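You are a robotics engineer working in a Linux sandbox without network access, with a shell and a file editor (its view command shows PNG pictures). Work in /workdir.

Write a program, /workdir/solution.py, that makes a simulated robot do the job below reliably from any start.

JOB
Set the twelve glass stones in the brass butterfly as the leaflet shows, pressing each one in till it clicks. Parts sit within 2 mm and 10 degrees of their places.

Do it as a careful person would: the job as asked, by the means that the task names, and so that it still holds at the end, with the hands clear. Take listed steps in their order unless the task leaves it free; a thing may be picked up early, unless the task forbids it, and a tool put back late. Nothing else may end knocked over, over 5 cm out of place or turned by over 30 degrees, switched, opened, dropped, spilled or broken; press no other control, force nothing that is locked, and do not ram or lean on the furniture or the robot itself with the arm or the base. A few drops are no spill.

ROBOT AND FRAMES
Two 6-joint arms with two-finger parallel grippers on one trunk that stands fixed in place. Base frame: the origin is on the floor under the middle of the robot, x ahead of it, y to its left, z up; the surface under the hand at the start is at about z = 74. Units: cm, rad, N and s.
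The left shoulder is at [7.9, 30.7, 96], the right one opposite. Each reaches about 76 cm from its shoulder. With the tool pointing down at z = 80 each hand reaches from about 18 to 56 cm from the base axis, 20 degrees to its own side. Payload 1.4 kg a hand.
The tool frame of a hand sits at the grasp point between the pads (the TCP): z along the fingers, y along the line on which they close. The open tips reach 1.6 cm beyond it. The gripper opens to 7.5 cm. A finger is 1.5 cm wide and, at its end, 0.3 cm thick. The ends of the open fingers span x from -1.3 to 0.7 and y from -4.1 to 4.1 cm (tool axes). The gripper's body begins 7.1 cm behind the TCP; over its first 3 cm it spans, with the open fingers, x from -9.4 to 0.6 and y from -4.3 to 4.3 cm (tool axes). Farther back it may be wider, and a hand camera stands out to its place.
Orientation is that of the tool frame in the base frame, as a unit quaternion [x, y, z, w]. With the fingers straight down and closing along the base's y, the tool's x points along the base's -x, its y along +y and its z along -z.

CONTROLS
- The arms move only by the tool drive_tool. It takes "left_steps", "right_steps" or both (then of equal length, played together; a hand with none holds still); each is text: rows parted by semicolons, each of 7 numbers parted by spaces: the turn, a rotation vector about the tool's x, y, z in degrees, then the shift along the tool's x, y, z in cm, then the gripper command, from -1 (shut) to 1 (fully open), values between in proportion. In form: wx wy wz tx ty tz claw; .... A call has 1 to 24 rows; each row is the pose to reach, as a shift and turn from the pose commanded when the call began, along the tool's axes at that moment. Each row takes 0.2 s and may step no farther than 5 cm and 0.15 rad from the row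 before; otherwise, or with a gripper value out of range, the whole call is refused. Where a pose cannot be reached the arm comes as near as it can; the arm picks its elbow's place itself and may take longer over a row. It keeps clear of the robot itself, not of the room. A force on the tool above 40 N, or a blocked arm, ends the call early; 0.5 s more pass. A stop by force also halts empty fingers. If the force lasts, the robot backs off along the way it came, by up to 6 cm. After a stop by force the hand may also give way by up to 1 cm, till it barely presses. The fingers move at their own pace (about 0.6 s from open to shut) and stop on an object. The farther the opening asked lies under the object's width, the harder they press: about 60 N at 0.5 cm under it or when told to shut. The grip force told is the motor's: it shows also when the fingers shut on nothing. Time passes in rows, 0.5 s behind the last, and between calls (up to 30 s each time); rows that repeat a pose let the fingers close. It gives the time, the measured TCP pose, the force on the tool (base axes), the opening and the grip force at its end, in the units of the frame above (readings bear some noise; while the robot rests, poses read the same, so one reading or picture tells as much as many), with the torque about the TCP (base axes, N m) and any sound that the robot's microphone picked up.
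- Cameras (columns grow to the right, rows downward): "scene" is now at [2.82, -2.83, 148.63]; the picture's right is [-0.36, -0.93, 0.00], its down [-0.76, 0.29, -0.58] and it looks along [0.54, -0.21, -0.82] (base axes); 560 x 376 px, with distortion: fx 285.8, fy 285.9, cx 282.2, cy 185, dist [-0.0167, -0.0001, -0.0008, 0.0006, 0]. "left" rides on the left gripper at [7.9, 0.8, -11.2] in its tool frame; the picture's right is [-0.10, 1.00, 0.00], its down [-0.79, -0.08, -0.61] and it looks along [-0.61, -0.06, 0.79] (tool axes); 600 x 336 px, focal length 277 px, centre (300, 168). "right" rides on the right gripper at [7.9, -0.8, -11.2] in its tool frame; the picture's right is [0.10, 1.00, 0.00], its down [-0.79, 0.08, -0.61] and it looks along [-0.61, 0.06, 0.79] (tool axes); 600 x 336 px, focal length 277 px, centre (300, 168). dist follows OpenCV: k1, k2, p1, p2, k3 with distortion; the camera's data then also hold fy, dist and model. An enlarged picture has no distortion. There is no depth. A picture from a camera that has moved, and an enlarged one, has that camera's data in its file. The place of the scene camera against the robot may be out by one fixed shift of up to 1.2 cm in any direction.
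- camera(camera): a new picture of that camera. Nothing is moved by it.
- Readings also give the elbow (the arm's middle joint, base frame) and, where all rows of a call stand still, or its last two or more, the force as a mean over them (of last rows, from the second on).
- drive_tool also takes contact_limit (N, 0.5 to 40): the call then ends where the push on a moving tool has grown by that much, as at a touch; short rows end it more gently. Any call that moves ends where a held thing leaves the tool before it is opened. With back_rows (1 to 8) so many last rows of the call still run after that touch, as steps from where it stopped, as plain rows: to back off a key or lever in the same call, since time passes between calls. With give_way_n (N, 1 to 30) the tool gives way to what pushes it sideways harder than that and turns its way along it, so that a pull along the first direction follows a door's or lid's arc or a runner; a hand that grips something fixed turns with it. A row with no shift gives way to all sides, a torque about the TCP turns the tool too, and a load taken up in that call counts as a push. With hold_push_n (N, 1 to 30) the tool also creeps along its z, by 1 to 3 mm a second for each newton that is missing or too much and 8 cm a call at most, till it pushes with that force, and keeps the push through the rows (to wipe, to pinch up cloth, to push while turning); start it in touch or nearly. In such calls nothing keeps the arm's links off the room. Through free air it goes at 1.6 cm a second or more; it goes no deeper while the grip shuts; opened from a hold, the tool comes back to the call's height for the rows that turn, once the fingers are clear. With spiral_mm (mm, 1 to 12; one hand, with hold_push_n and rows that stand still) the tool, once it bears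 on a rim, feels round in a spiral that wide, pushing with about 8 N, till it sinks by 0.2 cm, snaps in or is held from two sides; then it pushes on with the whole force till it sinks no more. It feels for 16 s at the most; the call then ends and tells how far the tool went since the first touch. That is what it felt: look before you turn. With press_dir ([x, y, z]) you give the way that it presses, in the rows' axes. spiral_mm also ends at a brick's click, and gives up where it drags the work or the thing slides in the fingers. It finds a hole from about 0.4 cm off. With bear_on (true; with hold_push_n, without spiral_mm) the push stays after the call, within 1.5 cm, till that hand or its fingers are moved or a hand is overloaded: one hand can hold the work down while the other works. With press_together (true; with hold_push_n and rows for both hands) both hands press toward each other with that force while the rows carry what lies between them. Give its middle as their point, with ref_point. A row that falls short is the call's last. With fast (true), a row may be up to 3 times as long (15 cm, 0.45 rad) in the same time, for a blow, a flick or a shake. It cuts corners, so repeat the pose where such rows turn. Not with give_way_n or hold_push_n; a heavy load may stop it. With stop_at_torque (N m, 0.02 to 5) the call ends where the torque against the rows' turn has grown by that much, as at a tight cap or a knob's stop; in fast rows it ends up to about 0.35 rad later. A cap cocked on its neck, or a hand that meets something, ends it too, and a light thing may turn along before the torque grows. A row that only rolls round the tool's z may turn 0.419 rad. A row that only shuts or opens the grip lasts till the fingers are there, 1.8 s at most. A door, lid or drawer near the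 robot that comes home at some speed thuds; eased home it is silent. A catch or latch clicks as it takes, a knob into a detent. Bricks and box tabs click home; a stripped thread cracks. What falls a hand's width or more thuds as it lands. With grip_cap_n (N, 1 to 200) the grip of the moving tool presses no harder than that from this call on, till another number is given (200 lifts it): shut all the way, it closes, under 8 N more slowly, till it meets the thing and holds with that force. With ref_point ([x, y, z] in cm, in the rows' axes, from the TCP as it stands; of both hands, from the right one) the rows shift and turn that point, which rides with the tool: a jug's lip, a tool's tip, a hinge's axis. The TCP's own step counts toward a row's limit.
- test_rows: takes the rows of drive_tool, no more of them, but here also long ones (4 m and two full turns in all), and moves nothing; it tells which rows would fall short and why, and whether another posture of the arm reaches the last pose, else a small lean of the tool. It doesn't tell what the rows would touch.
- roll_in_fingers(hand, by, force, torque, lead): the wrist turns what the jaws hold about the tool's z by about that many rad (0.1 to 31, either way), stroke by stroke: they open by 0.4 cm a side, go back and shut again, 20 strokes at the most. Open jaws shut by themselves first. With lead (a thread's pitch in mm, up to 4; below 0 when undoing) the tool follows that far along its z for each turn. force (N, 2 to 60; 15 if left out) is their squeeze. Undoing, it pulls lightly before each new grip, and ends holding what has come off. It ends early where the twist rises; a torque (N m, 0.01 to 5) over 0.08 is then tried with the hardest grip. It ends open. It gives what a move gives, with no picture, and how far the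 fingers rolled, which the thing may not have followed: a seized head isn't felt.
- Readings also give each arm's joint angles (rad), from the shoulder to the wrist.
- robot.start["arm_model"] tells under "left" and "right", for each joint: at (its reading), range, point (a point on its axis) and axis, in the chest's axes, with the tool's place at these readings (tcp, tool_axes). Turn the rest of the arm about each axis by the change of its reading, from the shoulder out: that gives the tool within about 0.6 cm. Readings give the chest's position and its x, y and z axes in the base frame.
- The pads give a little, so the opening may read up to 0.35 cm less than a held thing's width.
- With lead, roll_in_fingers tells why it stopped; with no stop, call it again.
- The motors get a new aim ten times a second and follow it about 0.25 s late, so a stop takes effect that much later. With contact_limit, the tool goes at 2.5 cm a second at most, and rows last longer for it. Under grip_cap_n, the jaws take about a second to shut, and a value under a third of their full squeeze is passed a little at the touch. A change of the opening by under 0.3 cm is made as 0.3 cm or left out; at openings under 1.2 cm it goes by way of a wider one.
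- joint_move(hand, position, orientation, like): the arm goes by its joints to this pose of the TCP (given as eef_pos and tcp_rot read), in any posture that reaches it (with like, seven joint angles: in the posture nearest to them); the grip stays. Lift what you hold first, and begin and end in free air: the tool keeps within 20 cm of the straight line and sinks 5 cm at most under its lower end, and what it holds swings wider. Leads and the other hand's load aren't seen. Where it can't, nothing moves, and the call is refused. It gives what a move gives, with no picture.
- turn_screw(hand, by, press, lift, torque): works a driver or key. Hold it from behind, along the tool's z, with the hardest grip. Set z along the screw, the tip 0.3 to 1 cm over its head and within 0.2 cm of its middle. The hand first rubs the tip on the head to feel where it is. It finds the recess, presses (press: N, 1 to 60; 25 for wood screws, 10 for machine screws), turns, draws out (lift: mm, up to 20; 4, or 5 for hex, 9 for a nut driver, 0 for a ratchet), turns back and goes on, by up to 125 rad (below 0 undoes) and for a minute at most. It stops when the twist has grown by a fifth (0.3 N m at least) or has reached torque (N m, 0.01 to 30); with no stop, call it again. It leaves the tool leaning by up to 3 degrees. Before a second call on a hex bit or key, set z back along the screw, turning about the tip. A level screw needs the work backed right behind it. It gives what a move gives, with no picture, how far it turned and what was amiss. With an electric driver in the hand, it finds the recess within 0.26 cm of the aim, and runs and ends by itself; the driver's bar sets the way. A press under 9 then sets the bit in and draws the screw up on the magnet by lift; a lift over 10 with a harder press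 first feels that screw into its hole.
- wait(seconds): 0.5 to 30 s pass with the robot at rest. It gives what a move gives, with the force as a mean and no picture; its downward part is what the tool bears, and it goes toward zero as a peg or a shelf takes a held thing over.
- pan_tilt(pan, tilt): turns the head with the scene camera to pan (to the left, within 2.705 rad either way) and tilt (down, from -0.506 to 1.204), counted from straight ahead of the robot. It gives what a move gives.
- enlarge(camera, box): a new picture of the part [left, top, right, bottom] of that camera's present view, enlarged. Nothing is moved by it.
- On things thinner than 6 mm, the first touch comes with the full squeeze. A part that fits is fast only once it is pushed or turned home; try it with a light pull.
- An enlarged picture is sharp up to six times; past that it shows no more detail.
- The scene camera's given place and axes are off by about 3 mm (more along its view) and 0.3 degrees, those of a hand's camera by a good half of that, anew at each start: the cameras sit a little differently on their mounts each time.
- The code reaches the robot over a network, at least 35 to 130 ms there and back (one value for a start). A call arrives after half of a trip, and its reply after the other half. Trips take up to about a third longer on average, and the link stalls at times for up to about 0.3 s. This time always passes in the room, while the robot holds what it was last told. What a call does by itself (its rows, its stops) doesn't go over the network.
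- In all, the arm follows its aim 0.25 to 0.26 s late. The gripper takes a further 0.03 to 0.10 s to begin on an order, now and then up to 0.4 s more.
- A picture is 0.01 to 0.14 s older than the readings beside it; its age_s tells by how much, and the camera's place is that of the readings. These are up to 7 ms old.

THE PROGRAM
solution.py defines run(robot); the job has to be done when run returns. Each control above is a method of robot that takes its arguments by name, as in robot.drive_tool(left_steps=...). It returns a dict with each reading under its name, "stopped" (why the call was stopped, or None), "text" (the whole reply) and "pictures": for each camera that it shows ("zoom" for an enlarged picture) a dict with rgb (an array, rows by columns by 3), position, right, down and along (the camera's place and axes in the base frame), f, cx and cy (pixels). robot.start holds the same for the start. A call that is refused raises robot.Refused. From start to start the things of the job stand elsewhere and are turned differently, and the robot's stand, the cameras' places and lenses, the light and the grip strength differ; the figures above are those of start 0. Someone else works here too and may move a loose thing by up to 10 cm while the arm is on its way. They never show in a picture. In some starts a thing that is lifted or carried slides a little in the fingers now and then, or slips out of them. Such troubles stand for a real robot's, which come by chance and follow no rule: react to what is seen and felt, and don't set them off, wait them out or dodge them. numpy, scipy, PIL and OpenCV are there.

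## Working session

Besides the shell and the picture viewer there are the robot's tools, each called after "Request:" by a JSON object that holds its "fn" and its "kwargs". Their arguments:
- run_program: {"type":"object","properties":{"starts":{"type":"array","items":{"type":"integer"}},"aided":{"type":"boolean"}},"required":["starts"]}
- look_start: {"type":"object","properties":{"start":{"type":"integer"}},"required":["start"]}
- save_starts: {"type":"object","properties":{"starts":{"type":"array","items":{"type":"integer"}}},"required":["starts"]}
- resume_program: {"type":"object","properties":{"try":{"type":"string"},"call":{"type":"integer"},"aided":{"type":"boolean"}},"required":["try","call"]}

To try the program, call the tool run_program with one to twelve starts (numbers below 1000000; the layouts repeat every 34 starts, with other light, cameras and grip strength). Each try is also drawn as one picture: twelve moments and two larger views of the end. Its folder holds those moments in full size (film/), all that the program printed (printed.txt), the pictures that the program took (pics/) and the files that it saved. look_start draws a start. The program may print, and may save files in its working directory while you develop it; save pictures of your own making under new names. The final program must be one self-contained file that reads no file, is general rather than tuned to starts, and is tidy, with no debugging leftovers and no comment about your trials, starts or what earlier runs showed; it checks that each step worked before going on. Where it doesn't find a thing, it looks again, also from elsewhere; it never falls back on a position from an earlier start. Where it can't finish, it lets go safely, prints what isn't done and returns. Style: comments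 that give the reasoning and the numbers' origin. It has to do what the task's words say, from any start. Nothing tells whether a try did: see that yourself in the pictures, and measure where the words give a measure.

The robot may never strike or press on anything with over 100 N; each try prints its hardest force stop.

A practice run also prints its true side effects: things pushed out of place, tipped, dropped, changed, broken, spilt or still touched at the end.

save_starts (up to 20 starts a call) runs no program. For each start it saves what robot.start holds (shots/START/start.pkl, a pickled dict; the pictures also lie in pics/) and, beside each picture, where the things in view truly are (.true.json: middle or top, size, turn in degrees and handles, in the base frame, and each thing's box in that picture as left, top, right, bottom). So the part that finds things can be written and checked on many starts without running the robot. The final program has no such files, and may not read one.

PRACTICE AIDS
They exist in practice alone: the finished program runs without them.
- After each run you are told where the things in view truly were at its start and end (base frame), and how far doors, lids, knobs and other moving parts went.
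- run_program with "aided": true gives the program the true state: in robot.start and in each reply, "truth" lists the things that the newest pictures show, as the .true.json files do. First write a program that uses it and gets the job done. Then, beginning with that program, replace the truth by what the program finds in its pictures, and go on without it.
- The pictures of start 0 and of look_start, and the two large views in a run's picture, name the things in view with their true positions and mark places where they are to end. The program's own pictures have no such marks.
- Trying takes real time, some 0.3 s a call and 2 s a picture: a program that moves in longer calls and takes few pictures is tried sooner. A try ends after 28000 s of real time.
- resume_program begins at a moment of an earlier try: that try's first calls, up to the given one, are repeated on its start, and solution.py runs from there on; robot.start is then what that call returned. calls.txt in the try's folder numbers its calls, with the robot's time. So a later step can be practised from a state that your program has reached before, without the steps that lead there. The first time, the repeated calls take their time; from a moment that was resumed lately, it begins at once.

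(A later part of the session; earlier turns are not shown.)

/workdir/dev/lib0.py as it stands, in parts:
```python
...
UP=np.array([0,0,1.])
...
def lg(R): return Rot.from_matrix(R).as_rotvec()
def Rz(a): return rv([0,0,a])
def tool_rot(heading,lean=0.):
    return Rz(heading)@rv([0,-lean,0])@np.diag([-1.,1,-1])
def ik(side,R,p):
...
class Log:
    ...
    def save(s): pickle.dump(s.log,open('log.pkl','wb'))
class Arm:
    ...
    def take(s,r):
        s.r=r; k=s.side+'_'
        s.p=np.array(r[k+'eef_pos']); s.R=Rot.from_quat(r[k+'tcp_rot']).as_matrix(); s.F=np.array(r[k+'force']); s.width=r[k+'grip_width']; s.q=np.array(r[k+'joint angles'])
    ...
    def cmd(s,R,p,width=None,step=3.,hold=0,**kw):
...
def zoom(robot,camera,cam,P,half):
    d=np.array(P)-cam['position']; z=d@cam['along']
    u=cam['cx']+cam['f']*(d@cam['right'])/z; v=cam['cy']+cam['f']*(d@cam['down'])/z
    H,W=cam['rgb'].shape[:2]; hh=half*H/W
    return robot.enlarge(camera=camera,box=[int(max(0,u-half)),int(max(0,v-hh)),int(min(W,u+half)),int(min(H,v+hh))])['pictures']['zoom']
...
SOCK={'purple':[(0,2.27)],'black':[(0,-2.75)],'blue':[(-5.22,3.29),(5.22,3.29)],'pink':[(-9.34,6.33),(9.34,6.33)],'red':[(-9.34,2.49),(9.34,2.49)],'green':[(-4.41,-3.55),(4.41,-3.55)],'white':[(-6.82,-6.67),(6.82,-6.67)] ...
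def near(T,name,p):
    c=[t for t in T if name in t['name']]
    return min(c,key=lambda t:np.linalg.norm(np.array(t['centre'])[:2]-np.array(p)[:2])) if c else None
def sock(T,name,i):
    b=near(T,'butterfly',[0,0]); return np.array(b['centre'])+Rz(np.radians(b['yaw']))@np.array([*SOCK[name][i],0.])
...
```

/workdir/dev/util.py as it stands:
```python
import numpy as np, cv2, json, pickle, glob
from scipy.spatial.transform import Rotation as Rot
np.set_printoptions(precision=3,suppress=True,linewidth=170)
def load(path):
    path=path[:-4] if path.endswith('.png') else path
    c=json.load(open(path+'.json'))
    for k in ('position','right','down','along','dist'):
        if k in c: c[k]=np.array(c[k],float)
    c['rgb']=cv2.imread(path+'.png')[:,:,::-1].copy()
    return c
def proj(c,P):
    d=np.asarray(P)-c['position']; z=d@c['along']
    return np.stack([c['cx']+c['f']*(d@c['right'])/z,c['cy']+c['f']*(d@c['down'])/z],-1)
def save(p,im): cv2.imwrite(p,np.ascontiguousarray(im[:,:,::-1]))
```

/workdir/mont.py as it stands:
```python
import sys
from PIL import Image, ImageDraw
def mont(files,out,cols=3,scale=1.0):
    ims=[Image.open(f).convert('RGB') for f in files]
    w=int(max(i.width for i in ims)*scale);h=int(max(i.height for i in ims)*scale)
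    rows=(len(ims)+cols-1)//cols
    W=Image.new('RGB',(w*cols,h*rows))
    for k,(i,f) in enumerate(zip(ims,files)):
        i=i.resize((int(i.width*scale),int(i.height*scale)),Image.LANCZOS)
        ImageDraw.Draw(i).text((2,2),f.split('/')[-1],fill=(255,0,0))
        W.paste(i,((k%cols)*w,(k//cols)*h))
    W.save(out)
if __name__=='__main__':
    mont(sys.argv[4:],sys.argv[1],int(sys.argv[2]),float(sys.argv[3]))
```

Request:
{"fn": "run_program", "kwargs": {"starts": [28], "aided": true}}

```text
start 28: the program ran to its end; ended at 62 s after 50 calls; force stops 0; side effects: fly plate is still touched; picture: runs/005_start28/film.png
truly, at the start (base frame, cm): brass butterfly middle [55.0, -17.9, 74.3], turned -78.0 degrees; oval purple stone middle [29.4, -36.0, 74.7], turned 34.0 degrees; long black stone middle [31.7, 17.8, 74.7], turned 15.0 degrees; large round blue stone middle [50.7, -18.1, 75.4], turned -81.0 degrees; large round blue stone middle [40.2, -5.5, 75.5], turned -95.0 degrees; square pink stone middle [59.4, 13.0, 74.7], turned 20.0 degrees; square pink stone middle [28.9, -18.8, 75.5], turned 125.0 degrees; medium round red stone middle [56.3, 3.6, 74.7], turned -126.0 degrees; medium round red stone middle [50.4, 0.7, 74.7], turned -106.0 degrees; six-sided green stone middle [27.0, 18.4, 74.7], turned 159.0 degrees; six-sided green stone middle [53.9, -12.7, 75.0], turned -18.0 degrees; small round white stone middle [41.3, -29.4, 74.7], turned -17.0 degrees; small round white stone middle [39.4, 15.4, 74.7], turned -41.0 degrees; brass candle holder middle [38.7, 38.4, 75.6], turned -90.0 degrees; ladybird figure middle [44.7, 38.4, 77.4], turned -90.0 degrees; beige bead board middle [34.7, -8.0, 74.4], turned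 -90.0 degrees
truly, at the end (base frame, cm): brass butterfly middle [54.9, -17.9, 74.3], turned -79.0 degrees; oval purple stone middle [29.4, -36.0, 74.7], turned 34.0 degrees; long black stone middle [31.7, 17.8, 74.7], turned 15.0 degrees; large round blue stone middle [50.5, -18.1, 75.4], turned -82.0 degrees; large round blue stone middle [61.3, -21.9, 75.3], turned -96.0 degrees; square pink stone middle [59.4, 13.0, 74.7], turned 20.0 degrees; square pink stone middle [28.9, -18.8, 75.5], turned 125.0 degrees; medium round red stone middle [56.3, 3.6, 74.7], turned -126.0 degrees; medium round red stone middle [50.4, 0.7, 74.7], turned -106.0 degrees; six-sided green stone middle [27.0, 18.4, 74.7], turned 159.0 degrees; six-sided green stone middle [53.8, -12.7, 75.0], turned -18.0 degrees; small round white stone middle [41.3, -29.4, 74.7], turned -17.0 degrees; small round white stone middle [39.4, 15.4, 74.7], turned -41.0 degrees; bracelet box middle [44.7, -39.5, 74.9], turned -4.0 degrees; brass candle holder middle [38.7, 38.4, 75.6], turned -90.0 degrees; butterfly leaflet middle [80.5, -11.3, 87.3], turned -98.0 degrees
[-0.48  0.19  2.03  0.39 -0.77  0.87]
('dp', array([-0.37,  0.35,  0.04]), 'dr', array([-0.26,  0.66, -0.32]), 'F', array([-3.7,  2.7, -1.6]))
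S [40.2 -5.5 75.5] [40.23 -5.3  75.5 ]
["stopped in row 9 (right hand): the force on the tool changed by as much as was asked; the commanded pose now lies on the row's line, as far along as the tool got"] [40.51 -5.11 75.22] [ 0.2 -0.2  0.5]
[-0.12 -0.09  0.03]
[] 2.62 53.9
([40.2, -5.6, 75.5], -95.0, 0) [40.09 -5.42 75.8 ]
([39.8, -5.9, 78.1], -95.0, 1) [39.67 -5.69 78.42]
0 ([59.6, -21.6, 79.3], -96.0, 1) [ 59.3  -22.32  76.  ]
1 ([59.5, -22.2, 76.6], -95.0, 1) [ 59.3  -22.32  76.  ]
2 ([59.1, -22.4, 75.4], -95.0, 1) [ 59.3  -22.32  76.  ]
3 ([59.2, -22.3, 75.6], -95.0, 1) [ 59.3  -22.32  76.  ]
4 ([59.1, -22.4, 75.5], -95.0, 1) [ 59.3  -22.32  76.  ]
([59.1, -22.4, 75.5], -95.0, 1)
['the right tool went since the first touch: [-0.07, 0.27, -0.18]'] 59.4 [-1.7 -1.1  9.8] [ 59.72 -22.17  76.72]
([60.9, -21.9, 75.5], -97.0, 3) ([55.0, -17.9, 74.3], -78.0, 0)
([61.3, -21.9, 75.3], -96.0, 12)
```

```bash
cd /workdir; python3 mont.py v/a.png 4 0.82 $(ls runs/005_start28/pics/*zoom.png)
```

```text
(no output)
```

View /workdir/v/a.png

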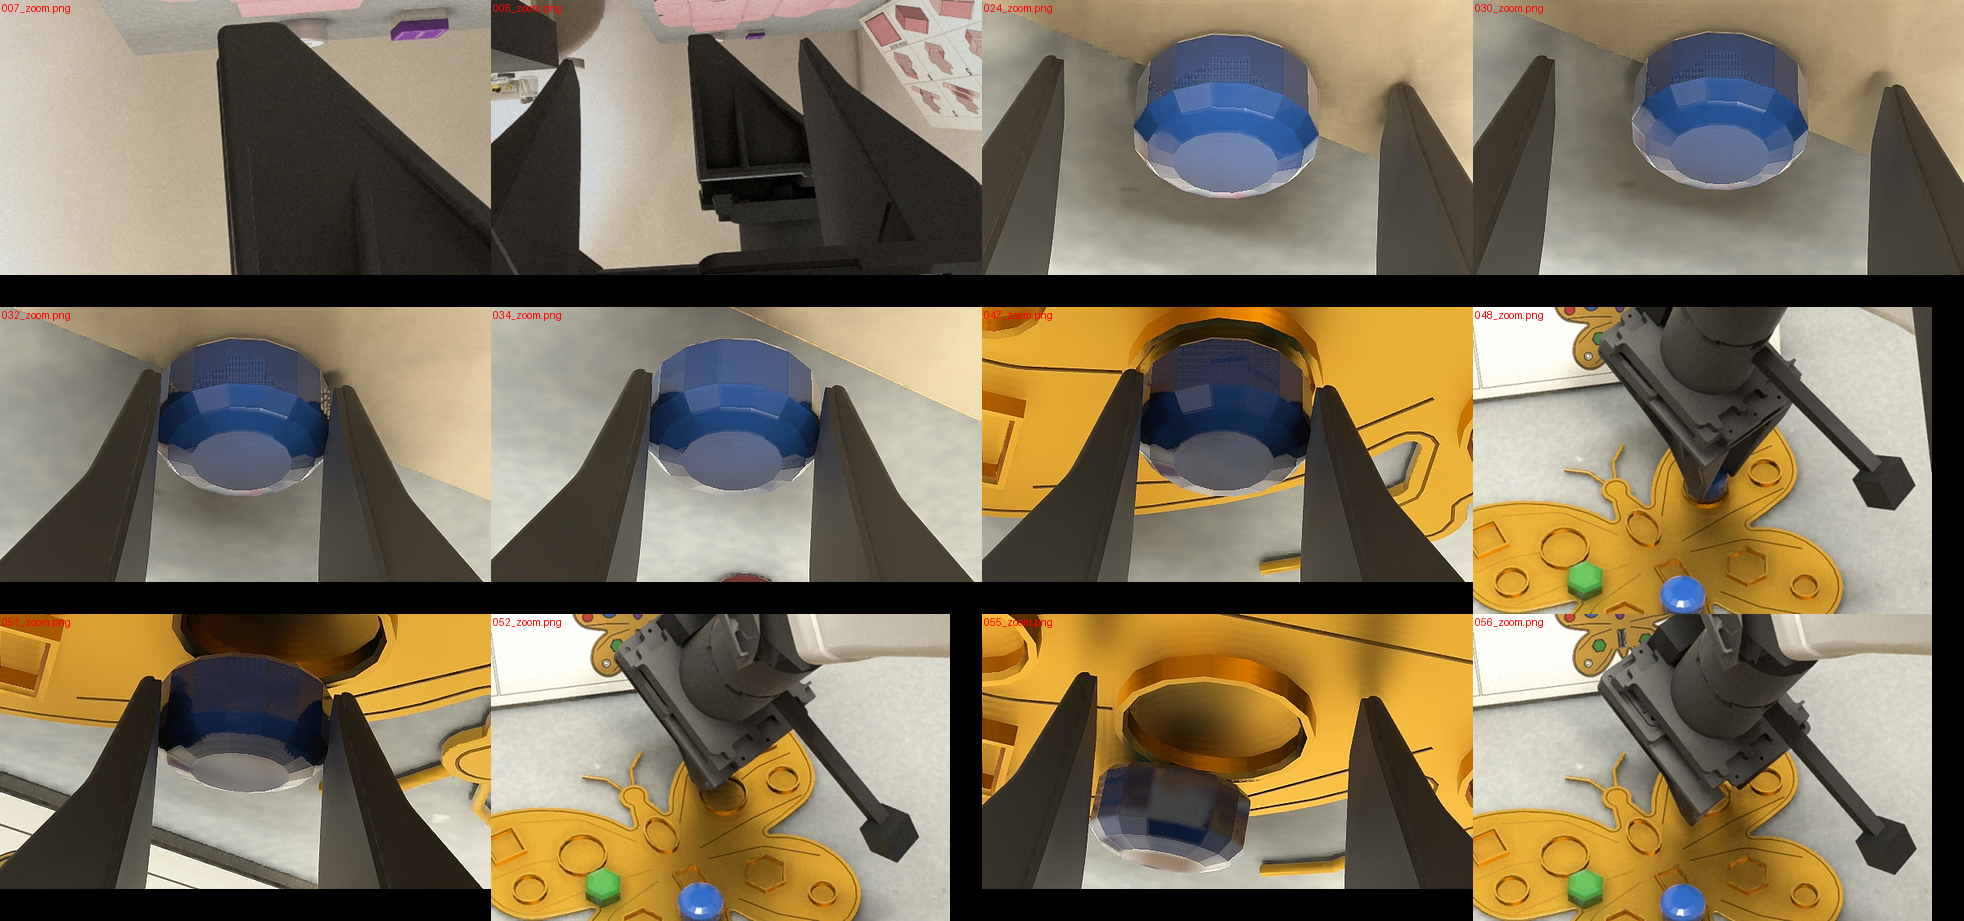

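```bash
cd /workdir; python3 - <<'EOF'
import sys; sys.path.insert(0,'dev')
from util import *
L=pickle.load(open('runs/005_start28/log.pkl','rb'))
for i,(n,k,r,p) in enumerate(L):
    if n=='drive_tool' and i>17:
        R=Rot.from_quat(r['right_tcp_rot']).as_matrix()
        print(i+1,r['time_s'],r['right_eef_pos'],'lean %.1f'%np.degrees(np.arccos(-R[2,2])),r['right_joint angles'],r['right_force'],r['right_wrist_torque'],r['right_grip_width'])
print([x for x in L if x[1].get('spiral_mm')][0][2]['text'])
EOF
python3 mont.py v/a.png 2 1.5 runs/005_start28/pics/{007,008,047,051}_zoom.png
```

```text
19 24.0 [39.42, -5.74, 77.85] lean 19.7 [0.634, 0.625, 0.0, 1.847, 0.33, 1.616, 0.122] [-0.1, -1.6, -0.9] [0.05, 0.04, -0.03] 5.02
20 26.4 [39.78, -5.51, 76.62] lean 20.3 [0.632, 0.658, 0.0, 1.848, 0.283, 1.614, 0.122] [0.2, -0.2, 0.5] [0.04, 0.03, 0.03] 5.02
22 27.2 [39.62, -5.58, 76.69] lean 20.1 [0.634, 0.656, 0.0, 1.85, 0.288, 1.616, 0.122] [2.4, 1.0, -1.7] [0.04, -0.04, 0.01] 5.02
23 28.0 [39.55, -5.7, 77.05] lean 20.0 [0.632, 0.644, 0.0, 1.852, 0.298, 1.614, 0.122] [2.4, 1.2, -1.3] [0.03, -0.02, -0.03] 5.02
24 28.9 [39.44, -5.76, 77.19] lean 19.6 [0.632, 0.641, 0.0, 1.852, 0.307, 1.614, 0.126] [2.1, 2.8, -2.1] [-0.03, 0.01, 0.08] 5.02
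25 29.7 [39.38, -5.79, 77.2] lean 19.7 [0.632, 0.637, 0.0, 1.857, 0.305, 1.614, 0.124] [2.8, 2.0, -1.5] [0.01, 0.0, -0.01] 5.02
27 31.7 [39.36, -5.81, 77.2] lean 19.8 [0.632, 0.637, 0.0, 1.859, 0.304, 1.614, 0.126] [3.1, 1.7, 0.4] [-0.03, 0.06, 0.07] 2.62
29 32.6 [38.96, -6.08, 79.83] lean 19.2 [0.632, 0.569, 0.0, 1.843, 0.398, 1.614, 0.126] [0.5, -0.6, -2.2] [0.06, -0.05, 0.0] 2.62
31 35.0 [58.89, -22.16, 80.98] lean 21.1 [0.138, 1.011, 0.0, 1.0, 0.78, 1.454, -0.333] [-11.2, -1.3, -0.5] [-0.02, -0.08, -0.08] 2.62
33 36.1 [58.85, -22.73, 78.22] lean 20.7 [0.126, 1.052, 0.0, 1.031, 0.717, 1.445, -0.356] [-0.3, 0.7, 0.8] [-0.04, 0.08, -0.03] 2.62
35 36.9 [58.54, -22.96, 77.06] lean 19.5 [0.124, 1.077, 0.0, 1.025, 0.723, 1.445, -0.36] [-4.6, 0.7, -0.9] [0.0, -0.04, 0.01] 2.62
37 37.8 [58.63, -22.93, 77.32] lean 19.7 [0.122, 1.077, 0.0, 1.018, 0.728, 1.442, -0.358] [4.3, 0.5, -0.4] [-0.04, 0.02, -0.02] 2.62
39 38.6 [58.5, -22.93, 77.25] lean 19.4 [0.122, 1.077, 0.0, 1.018, 0.733, 1.442, -0.358] [-7.6, -0.4, -0.5] [-0.02, -0.1, -0.01] 2.62
41 39.5 [58.51, -22.88, 77.32] lean 19.4 [0.124, 1.077, 0.0, 1.018, 0.733, 1.442, -0.358] [1.2, 0.4, -1.2] [-0.01, 0.02, -0.04] 2.62
44 59.4 [59.72, -22.17, 76.72] lean 32.5 [0.138, 0.927, 0.0, 1.401, 0.255, 1.463, -0.342] [-1.7, -1.1, 9.8] [0.07, -0.08, -0.06] 2.62
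47 61.2 [59.63, -22.43, 76.54] lean 32.3 [0.136, 0.929, 0.0, 1.405, 0.253, 1.47, -0.342] [-1.4, -0.4, 12.3] [0.16, 0.02, -0.02] 4.0
48 61.9 [57.77, -22.51, 76.26] lean 27.5 [0.138, 0.927, 0.0, 1.391, 0.358, 1.464, -0.337] [-2.5, -1.1, 4.3] [0.06, -0.06, -0.03] 4.0
time_s: 59.4
left_eef_pos: [28.1, 41.84, 97.94]
left_tcp_rot: [0.006, 1.0, -0.002, 0.004]
left_force: [-0.2, -0.2, -0.3]
left_mean force: [0.03, -0.07, -0.01]
left_wrist_torque: [0.02, 0.0, -0.01]
left_grip_width: 7.5
left_finger_force: 0.1
left_joint angles: [-0.421, 0.063, 0.0, 1.761, 1.312, 1.566, -0.433]
left_elbow: [9.41, 31.51, 122.29]
right_eef_pos: [59.72, -22.17, 76.72]
right_tcp_rot: [-0.243, 0.929, 0.024, 0.279]
right_force: [-1.7, -1.1, 9.8]
right_mean force: [2.18, -0.19, 8.71]
right_wrist_torque: [0.07, -0.08, -0.06]
right_grip_width: 2.62
right_finger_force: 53.9
right_joint angles: [0.138, 0.927, 0.0, 1.401, 0.255, 1.463, -0.342]
right_elbow: [28.88, -26.77, 111.79]
right joints allow a turn about the tool's z of: [2.443, -1.745]
the right tool went since the first touch: [-0.07, 0.27, -0.18]
chest position: [-0.01, 0.01, 96.02]
chest axes: [[1.0, 0.0, 0.0002], [0.0, 1.0, -0.0001], [-0.0002, 0.0001, 1.0]]
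head pan, tilt: [-0.302, 1.0]
```

View /workdir/v/a.png

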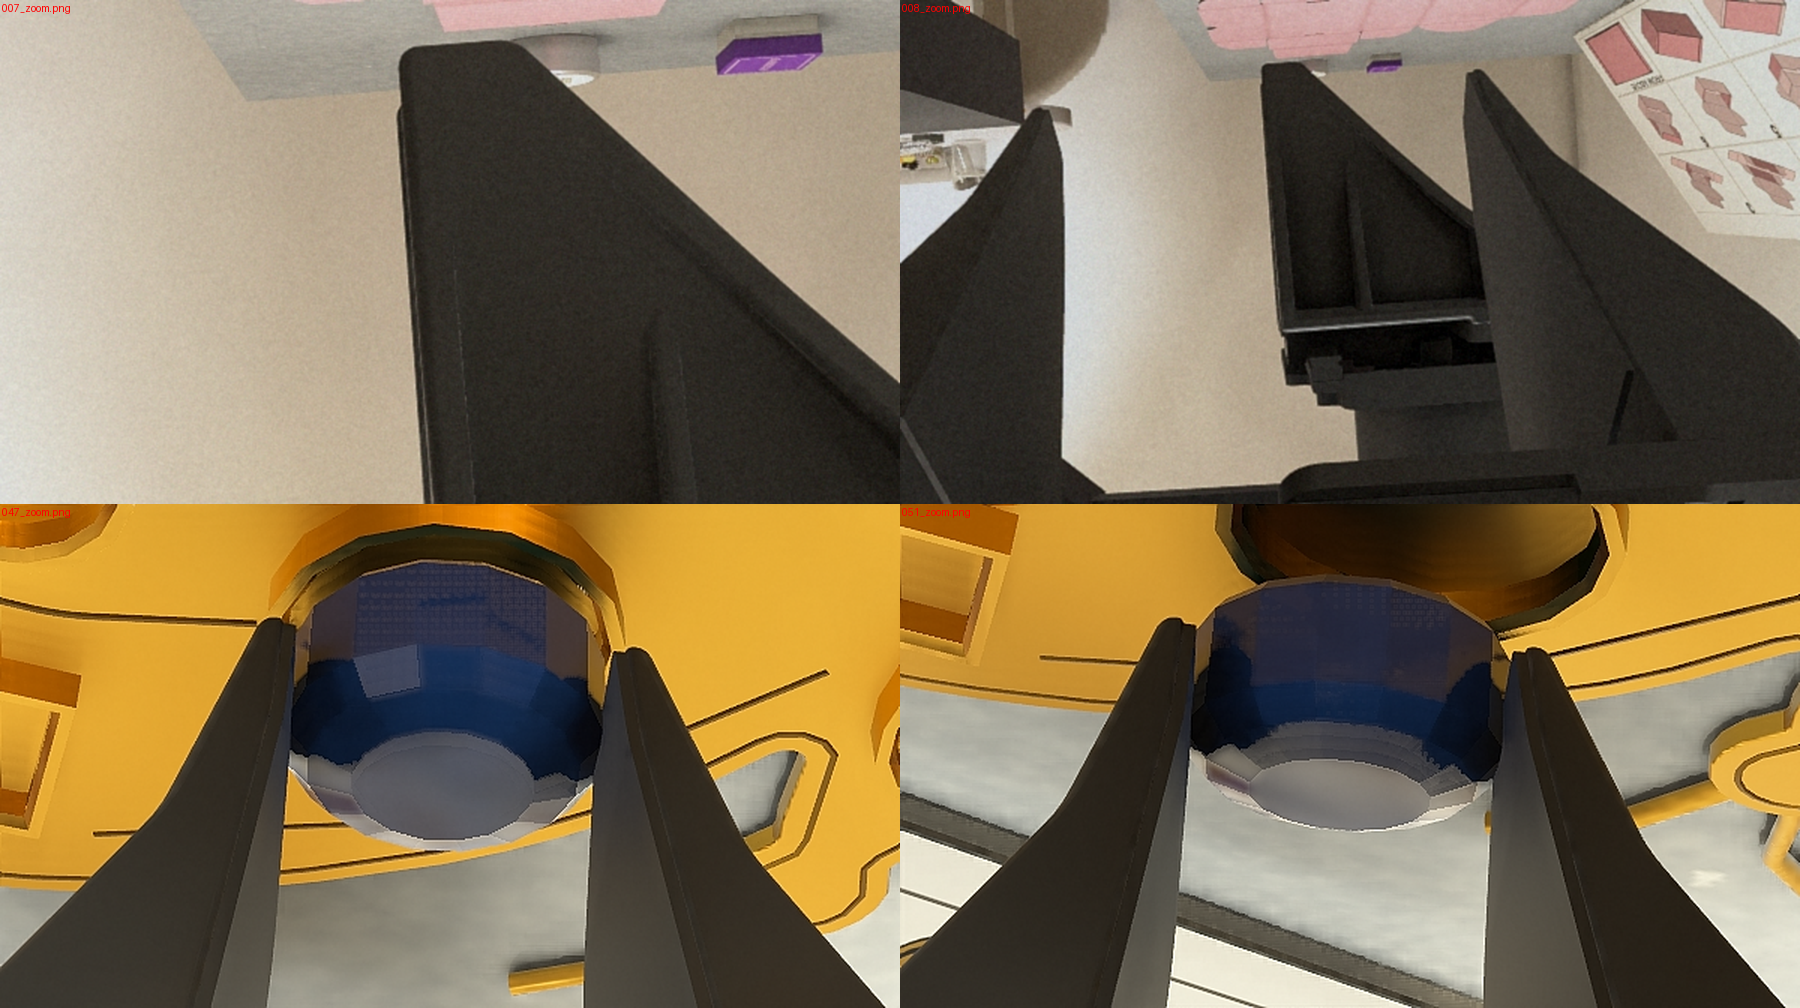

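```bash
cd /workdir; cat > dev/reach.py <<'EOF'
import sys; sys.path.insert(0,'dev')
from lib0 import *
import json
def things(s):
    T={}
    for c in ['scene','left','right']:
        for t in json.load(open(f'shots/{s}/pics/000_{c}.true.json'))['things']: T[(t['name'],tuple(t['centre']))]=t
    return list(T.values())
def minlean(P,heads):
    best=99,None
    for side in ('left','right'):
        for h in heads:
            for l in range(0,60,2):
                R=tool_rot(h,np.radians(l)); q=ik(side,R,P-R@[0,0,1.3])
                if q is not None and q[2]>.24+.45 and abs(q[5])<1.9:
                    if l<best[0]: best=l,side
                    break
    return best[0]
if __name__=='__main__':
  for s in range(34):
    T=things(s); b=near(T,'butterfly',[0,0]); y=np.radians(b['yaw']); out=[]
    for n,S in SOCK.items():
        for i in range(len(S)):
            k={'pink':4,'green':6,'black':4,'purple':4}.get(n,24)
            heads=[h for h in (y+2*np.pi*np.arange(k)/k) if np.cos(h)>.5]
            out.append(minlean(sock(T,n,i)+[0,0,.7],heads))
    on=[t['name'].split()[-2] for t in T if 'stone' in t['name'] and np.all(np.abs(Rz(-y)@(np.array(t['centre'])-b['centre']))[:2]<[13,10])]
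    far=max(minlean(np.array(t['centre']),np.radians([-30,-15,0,15,30])) for t in T if 'stone' in t['name'])
    print(s,b['centre'][:2],out,'stone',far,on)
EOF
python3 dev/reach.py
```

```text
0 [63.3, -16.1] [32, 20, 38, 32, 52, 38, 38, 28, 22, 16, 18, 6] stone 38 ['purple', 'black', 'red']
1 [49.8, -16.5] [0, 2, 0, 0, 0, 0, 0, 0, 0, 6, 6, 16] stone 32 ['red', 'green', 'white']
2 [55.5, -16.0] [4, 16, 0, 0, 0, 0, 0, 0, 18, 20, 24, 26] stone 20 ['red', 'green']
3 [46.0, -6.2] [0, 0, 0, 0, 10, 0, 14, 0, 12, 0, 18, 0] stone 0 ['black', 'pink', 'pink', 'red']
4 [52.2, -19.1] [6, 0, 10, 0, 20, 12, 12, 0, 0, 0, 0, 0] stone 32 ['green']
5 [55.5, 3.8] [24, 14, 24, 24, 30, 28, 22, 18, 10, 14, 0, 0] stone 28 ['purple', 'blue', 'red']
6 [63.4, -20.3] [20, 30, 16, 20, 8, 16, 18, 24, 34, 36, 38, 44] stone 34 ['black', 'green', 'white', 'white']
7 [47.8, -26.9] [0, 0, 0, 0, 6, 2, 0, 0, 0, 0, 0, 0] stone 16 ['purple', 'red']
8 [55.1, -25.2] [0, 10, 0, 0, 0, 0, 0, 0, 12, 14, 18, 22] stone 20 ['green']
9 [45.1, -26.8] [0, 0, 0, 0, 0, 0, 0, 0, 0, 0, 0, 0] stone 0 ['black', 'blue']
10 [60.4, 0.0] [40, 28, 38, 34, 42, 38, 32, 26, 22, 22, 14, 12] stone 32 ['black', 'pink', 'red', 'green', 'white']
11 [56.2, -18.3] [14, 4, 20, 14, 32, 20, 22, 12, 2, 0, 0, 0] stone 20 []
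12 [50.8, -8.6] [2, 8, 14, 0, 20, 0, 22, 0, 18, 0, 26, 0] stone 24 ['pink']
13 [53.6, -8.0] [16, 6, 24, 14, 34, 18, 24, 8, 8, 0, 0, 0] stone 26 ['pink', 'red', 'green', 'green', 'white']
14 [54.0, 5.4] [12, 22, 16, 0, 6, 0, 14, 0, 28, 16, 36, 20] stone 26 ['purple']
15 [55.1, -19.2] [2, 12, 0, 0, 0, 0, 0, 6, 12, 18, 18, 26] stone 32 ['blue', 'green', 'white']
16 [61.1, -14.6] [30, 18, 36, 24, 58, 28, 40, 18, 22, 10, 18, 0] stone 28 ['pink']
17 [55.9, -7.1] [24, 12, 30, 18, 40, 22, 28, 14, 16, 2, 12, 0] stone 20 ['black', 'pink', 'red', 'green']
18 [44.1, -0.2] [0, 6, 0, 0, 0, 0, 0, 0, 0, 0, 0, 0] stone 0 ['black', 'pink', 'green']
19 [55.3, -4.3] [22, 16, 10, 32, 2, 42, 0, 42, 0, 26, 0, 30] stone 18 ['purple', 'white']
20 [45.0, -16.6] [0, 0, 0, 0, 6, 0, 0, 0, 0, 0, 0, 0] stone 0 ['black', 'green', 'white', 'white']
21 [59.0, -13.1] [24, 12, 30, 24, 42, 28, 32, 20, 14, 8, 4, 0] stone 24 ['black']
22 [48.8, -15.5] [0, 0, 0, 0, 16, 6, 0, 0, 0, 0, 0, 0] stone 10 ['purple', 'black', 'red', 'green']
23 [58.6, -13.0] [24, 12, 30, 22, 42, 28, 32, 18, 14, 6, 8, 0] stone 26 ['black', 'green']
24 [49.8, 0.5] [18, 6, 12, 14, 16, 16, 0, 0, 0, 0, 0, 0] stone 4 ['purple', 'blue', 'pink', 'pink', 'white']
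25 [58.3, -13.8] [12, 24, 0, 14, 0, 12, 2, 20, 22, 28, 28, 36] stone 22 ['pink', 'pink']
26 [64.0, 2.2] [38, 50, 32, 26, 22, 18, 30, 24, 48, 42, 54, 48] stone 36 ['white']
27 [58.1, 4.8] [32, 20, 24, 36, 28, 42, 20, 32, 12, 22, 0, 14] stone 34 ['white']
28 [55.0, -17.9] [12, 0, 16, 14, 24, 22, 16, 14, 0, 0, 0, 0] stone 22 ['blue', 'green']
29 [53.9, -13.0] [12, 2, 20, 8, 36, 12, 24, 0, 2, 0, 0, 0] stone 22 ['pink', 'red', 'red']
30 [59.5, -7.7] [20, 32, 12, 24, 2, 20, 8, 26, 26, 36, 32, 46] stone 30 ['purple', 'pink', 'green']
31 [52.0, -8.4] [2, 14, 0, 0, 0, 0, 0, 0, 14, 18, 20, 26] stone 0 ['black', 'red']
32 [49.5, -15.2] [0, 0, 4, 0, 20, 4, 12, 0, 0, 0, 0, 0] stone 12 ['blue', 'blue', 'red', 'green', 'white']
33 [48.4, -9.0] [0, 4, 0, 0, 0, 0, 0, 0, 0, 12, 4, 20] stone 22 ['blue', 'blue', 'pink', 'red', 'white']
```

```bash
cd /workdir; cat >> dev/lib0.py <<'EOF'
def fk(side,q):
    a,q2,q3,q4,q5,q6=q
    B=np.array([6,30. if side=='left' else -30.,96]); r=np.array([np.cos(a),np.sin(a),0]); n=np.array([-r[1],r[0],0])
    d=lambda t: np.sin(t)*r+np.cos(t)*UP
    u=d(q2+q3+q4); W=B+2*r+26.4*d(q2)+25.22*d(q2+q3-.24)+7.4*u
    z=np.cos(q5)*u+np.sin(q5)*n; x0=np.cross(n,u); y0=np.cross(z,x0)
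    x=np.cos(q6)*x0+np.sin(q6)*y0
    return np.stack([x,np.cross(z,x),z],1),W+16.6*z+4.4*x
EOF
cat > dev/e3.py <<'EOF'
def run(robot):
    robot=Log(robot)
    A=Arm(robot,'right'); L=Arm(robot,'left')
    L.cmd(tool_rot(0.),[28,42,98]); A.cmd(tool_rot(0.),[28,-48,98],width=0.5)
    b=near(robot.start['truth'],'butterfly',[0,0]); c=np.array(b['centre'])
    robot.pan_tilt(pan=float(np.arctan2(c[1],c[0])),tilt=1.0)
    cam=robot.camera(camera='scene')['pictures']['scene']
    for d in ([0,5,0],[0,-5,0]): zoom(robot,'scene',cam,c+d,45)
    rng=np.random.default_rng(1); cmds=[]
    for arm,n in ((A,36),(L,14)):
        k=0
        while k<n:
            h=rng.uniform(-1.5,1.5)+(-.6 if arm is L else .2); l=np.radians(rng.uniform(-20,40))
            R=tool_rot(h,l); look=R@np.array([-.5,0,.87]); 
            P=c+[rng.uniform(-7,3),rng.uniform(-8,8),0]-look*rng.uniform(4,12 if arm is A else 35)
            p=P-R@[0,0,1.6]; q=ik(arm.side,R,p)
            if q is None or q[2]<.7 or abs(q[5])>1.9 or abs(q[3])>1.45 or P[2]<77.5 or (arm is L and P[2]<84): continue
            arm.cmd(arm.Rc,arm.pc+[0,0,max(0,84-arm.pc[2])]); arm.cmd(R,p); k+=1
            cmds.append((robot.n,R,p))
            robot.camera(camera=arm.side)
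            if arm is A:
                robot.enlarge(camera=arm.side,box=[50,30,300,170+60]); robot.enlarge(camera=arm.side,box=[300,30,550,170+60])
        arm.cmd(arm.Rc,arm.pc+[0,0,6]); arm.cmd(tool_rot(0.),[28,-48 if arm is A else 42,98])
    R=tool_rot(.2,.3); p=c+[-3,0,6]; A.cmd(R,p); q0=ik('right',R,p)
    for j,amp in enumerate([.004,.004,.004,.006,.006,.01]):
        for m in [1,2,3,4,5,4,3,2,1,0,-1,-2,-3,-4,-3,-2,-1,0]:
            q=q0.copy(); q[j]+=m*amp; R,p=fk('right',q); A.cmd(R,p); cmds.append((robot.n,R,p))
    pickle.dump(cmds,open('cmds.pkl','wb'))
    robot.save()
EOF
cat dev/lib0.py dev/e3.py > solution.py
```

```text
(no output)
```

Request:
{"fn": "run_program", "kwargs": {"starts": [11], "aided": true}}

```text
start 11: the program ran to its end; ended at 259 s after 341 calls; force stops 0; side effects: none; picture: runs/006_start11/film.png
truly, at the start (base frame, cm): brass butterfly middle [56.2, -18.3, 74.3], turned -93.0 degrees; oval purple stone middle [26.8, -20.9, 74.7], turned 118.0 degrees; long black stone middle [41.3, -6.8, 75.5], turned 140.0 degrees; large round blue stone middle [35.8, 2.8, 75.2], turned 3.0 degrees; large round blue stone middle [29.9, 8.9, 74.7], turned 104.0 degrees; square pink stone middle [55.6, 4.4, 74.7], turned -110.0 degrees; square pink stone middle [31.9, -23.7, 75.5], turned 86.0 degrees; medium round red stone middle [49.3, -36.9, 74.7], turned -42.0 degrees; medium round red stone middle [42.1, -40.6, 74.7], turned -84.0 degrees; six-sided green stone middle [33.0, -5.9, 75.5], turned -143.0 degrees; six-sided green stone middle [42.1, -14.2, 75.5], turned 12.0 degrees; small round white stone middle [47.9, -41.1, 74.7], turned 107.0 degrees; beige bead board middle [36.8, -16.0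, 74.4], turned -93.0 degrees; brass candle holder middle [38.7, 12.5, 75.6], turned -90.0 degrees; daisy figure middle [44.7, 12.5, 77.1], turned -90.0 degrees; brass candle holder middle [38.7, 17.8, 75.6], turned -90.0 degrees
truly, at the end (base frame, cm): brass butterfly middle [56.2, -18.3, 74.3], turned -93.0 degrees; oval purple stone middle [26.8, -20.9, 74.7], turned 118.0 degrees; long black stone middle [41.3, -6.8, 75.5], turned 140.0 degrees; large round blue stone middle [35.8, 2.8, 75.2], turned 3.0 degrees; large round blue stone middle [29.9, 8.9, 74.7], turned 104.0 degrees; square pink stone middle [55.6, 4.4, 74.7], turned -110.0 degrees; square pink stone middle [31.9, -23.7, 75.5], turned 86.0 degrees; medium round red stone middle [49.3, -36.9, 74.7], turned -42.0 degrees; six-sided green stone middle [33.0, -5.9, 75.5], turned -143.0 degrees; six-sided green stone middle [42.1, -14.2, 75.5], turned 12.0 degrees; small round white stone middle [52.7, -13.4, 75.0], turned 165.0 degrees; beige bead board middle [36.8, -16.0, 74.4], turned -93.0 degrees; butterfly leaflet middle [78.1, -21.9, 87.3], turned -92.0 degrees; brass candle holder middle [38.7, 28.4, 75.6], turned -90.0 degrees; ladybird figure middle [44.7, 28.4, 77.4], turned -90.0 degrees; daisy centre plate middle [47.7, 46.0, 75.0], turned -90.0 degrees
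truly, parts that move: pink mailer left inner wall turns from 90 (shut) to 0 (open) degrees: -0 at the start, -0 to -0 on the way, -0 at the end
```

```bash
cd /workdir; python3 - <<'EOF'
import sys; sys.path.insert(0,'dev')
from util import *
from lib0 import *
np.set_printoptions(precision=3,suppress=True,linewidth=170)
L=pickle.load(open('runs/006_start11/log.pkl','rb')); C=pickle.load(open('runs/006_start11/cmds.pkl','rb'))
def qq(r,side):
    q=np.array(r[side+'_joint angles'])[[0,1,3,4,5,6]]
    return q
E=[];D=[]
for n,R,p in C[:36]:
    r=L[n-1][2]; Rm=Rot.from_quat(r['right_tcp_rot']).as_matrix(); pm=np.array(r['right_eef_pos'])
    q=ik('right',Rm,pm); qr=qq(r,'right'); qr[4]=np.pi/2-qr[4]
    D.append(np.r_[q-qr]); E.append(q-ik('right',R,p))
print('ik-reading',np.mean(D,0),np.std(D,0)); print('meas-cmd',np.mean(E,0),np.std(E,0),np.abs(E).max(0))
def jac(q):
    J=np.zeros((6,6));R,p=fk('right',q)
    for j in range(6):
        d=q.copy(); d[j]+=1e-5; R2,p2=fk('right',d); J[:3,j]=(p2-p)/1e-5/100; J[3:,j]=lg(R2@R.T)/1e-5
    return J
rows=[]
for k,(n,R,p) in enumerate(C[50:]):
    r=L[n-1][2]; Rm=Rot.from_quat(r['right_tcp_rot']).as_matrix(); pm=np.array(r['right_eef_pos'])
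    qc=ik('right',R,p); qr=qq(r,'right'); qr[4]=np.pi/2-qr[4]
    tau=jac(qr).T@np.r_[r['right_force'],r['right_wrist_torque']]
    rows.append((qc,qr,tau,ik('right',Rm,pm)))
q0=rows[9][0]
for j in range(6):
    S=rows[j*18:j*18+18]
    print('joint',j); print(' cmd ',np.round([1000*(s[0][j]-q0[j]) for s in S]).astype(int)); print(' read',np.round([1000*(s[1][j]-q0[j]) for s in S]).astype(int)); print(' ik  ',np.round([1000*(s[3][j]-q0[j]) for s in S]).astype(int)); print(' tau ',np.round([s[2][j] for s in S],2))
EOF
python3 mont.py v/a.png 5 0.65 $(ls runs/006_start11/pics/*_right.png | sed -n 2,26p)
```

```text
ik-reading [ 0.     0.001 -0.    -0.    -0.     0.   ] [0.001 0.001 0.002 0.002 0.001 0.001]
meas-cmd [ 0.    -0.001  0.004 -0.002 -0.002  0.   ] [0.004 0.015 0.011 0.009 0.007 0.009] [0.009 0.024 0.031 0.019 0.011 0.016]
joint 0
 cmd  [  4   8  12  16  20  16  12   8   4   0  -4  -8 -12 -16 -12  -8  -4   0]
 read [  0   2   7  11  14  14  11   9   7   4   0  -3  -8 -10 -10  -8  -7  -5]
 ik   [  0   3   7  11  16  14  12  10   9   4   2  -4  -7 -10  -9  -8  -5  -5]
 tau  [-0.16 -0.3  -0.01  0.02 -0.59  0.26 -0.15  0.36  0.2   0.08 -0.07  0.41  0.11 -0.22  0.   -0.55 -0.16 -0.  ]
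joint 1
 cmd  [  4   8  12  16  20  16  12   8   4   0  -4  -8 -12 -16 -12  -8  -4   0]
 read [-8 -8 -8  1  6  6  6  6  4  4  4  4  4  1  1  3  3  1]
 ik   [-7 -7 -6  2  6  7  5  5  5  6  6  6  6  4  4  4  2  2]
 tau  [ 0.85 -0.5  -0.74  0.16  0.39  0.83 -0.26  0.27 -0.17  0.4  -0.1  -0.23 -0.03  0.38 -0.55 -0.9  -0.21 -0.72]
joint 2
 cmd  [  4   8  12  16  20  16  12   8   4   0  -4  -8 -12 -16 -12  -8  -4   0]
 read [ 11  11  16  21  21  20  20  13  13  11   8   2 -10 -10 -10 -10  -6   8]
 ik   [ 13  10  16  19  20  23  21  10  13  12   5  -2 -11 -12 -13  -9  -7   7]
 tau  [-1.19  0.23 -1.13 -1.63 -0.47  0.83  1.99  1.7   0.18  1.03 -0.37  1.29  1.17  1.22 -0.39  1.02 -1.32  1.32]
joint 3
 cmd  [  6  12  18  24  30  24  18  12   6   0  -6 -12 -18 -24 -18 -12  -6   0]
 read [ -4  15  14  15  33  29  15  17   3   3 -11  -9 -25 -21 -21 -21  -4  -6]
 ik   [ -3  12  13  13  31  29  13  16   3   3 -12  -9 -25 -23 -21 -22  -4  -4]
 tau  [ 0.08  1.23 -0.18  0.59  1.42  0.47 -0.87  0.3   0.13  0.87 -1.12  0.34 -1.03  1.13 -1.16 -1.14  0.3  -0.42]
joint 4
 cmd  [  6  12  18  24  30  24  18  12   6   0  -6 -12 -18 -24 -18 -12  -6   0]
 read [  1   4  11  20  20  20  17  15  10   8   1  -6 -11 -16 -16 -11 -13  -9]
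 ik   [  1   5  12  20  18  18  16  14  10   8   1  -6 -10 -19 -17 -11 -13  -9]
 tau  [-0.12 -0.06  0.07 -0.09 -0.07 -0.26 -0.05 -0.02 -0.26 -0.2  -0.04  0.11 -0.11  0.04 -0.14  0.01  0.08  0.02]
joint 5
 cmd  [ 10  20  30  40  50  40  30  20  10   0 -10 -20 -30 -40 -30 -20 -10   0]
 read [  5   9  21  33  40  40  37  26  17  10   3 -14 -21 -30 -28 -26 -21 -12]
 ik   [  5   9  22  34  41  40  35  26  17   9   4 -13 -21 -31 -28 -24 -21 -12]
 tau  [-0.02  0.01 -0.05 -0.04 -0.1   0.02  0.02  0.04  0.12  0.01  0.03  0.12  0.03  0.12 -0.03 -0.1  -0.03 -0.05]
```

View /workdir/v/a.png

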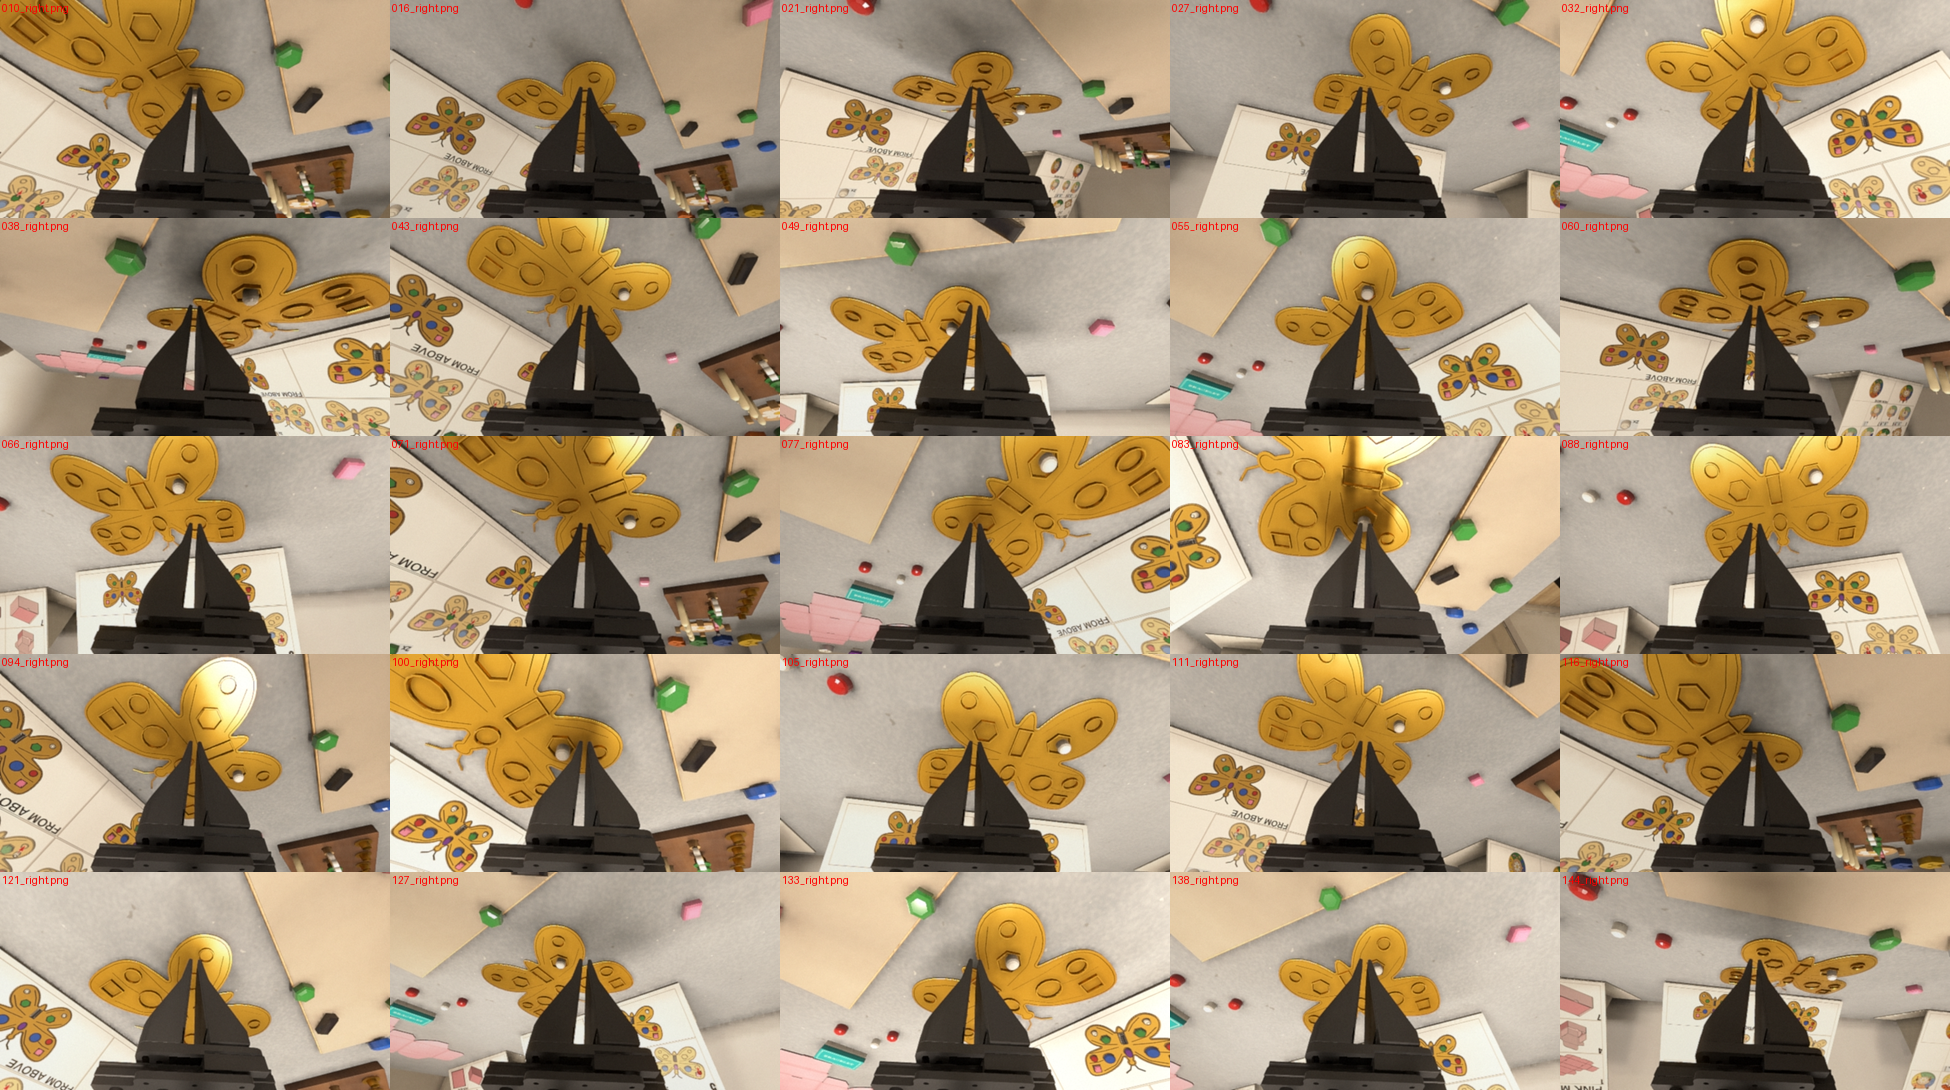

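```bash
cd /workdir; cat > dev/e4.py <<'EOF'
def run(robot):
    robot=Log(robot)
    A=Arm(robot,'right'); rng=np.random.default_rng(0); out=[]
    A.cmd(A.Rc,A.pc,width=2)
    v=np.array([.015,-.04,-.03,-.04,.03,.04])
    for R0,p0 in ((tool_rot(.2,.25),np.array([52,-18,80.])),(tool_rot(.1,.6),np.array([64,-12,81.]))):
        A.cmd(R0,p0); print('q',ik('right',R0,p0))
        for name,seq in (('fast',[1,1,1,0]),('slow',[1,1,.75,.5,.25,0]),('vslow',[1,1,.8,.6,.5,.4,.3,.2,.15,.1,.05,0]),('half',[.5,.5,.5,0]),('dither',[1,-.7,.5,-.4,.3,-.25,.2,-.15,.1,-.05,0]),('vert',None)):
            E=[];Q=[]
            for k in range(8):
                p=p0+rng.uniform(-.15,.15,3); q=ik('right',R0,p)
                if seq: P=[(*fk('right',q+s*v),A.grip) for s in seq]
                else: P=[(R0,p+[0,0,h],A.grip) for h in (2,2,1,0)]
                A.rows(P); E.append(A.p-p); Q.append(ik('right',A.R,A.p)-q); out.append((robot.n,R0,p))
            p1=A.p.copy(); A.take(robot.wait(seconds=1.))
            print(name,'mean',10*np.mean(E,0),'sd mm',10*np.std(E,0),'q',np.round(1000*np.mean(Q,0)),np.round(1000*np.std(Q,0),1),'creep',10*(A.p-p1))
    pickle.dump(out,open('cmds.pkl','wb')); robot.save()
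EOF
cat dev/lib0.py dev/e4.py > solution.py
```

```text
(no output)
```

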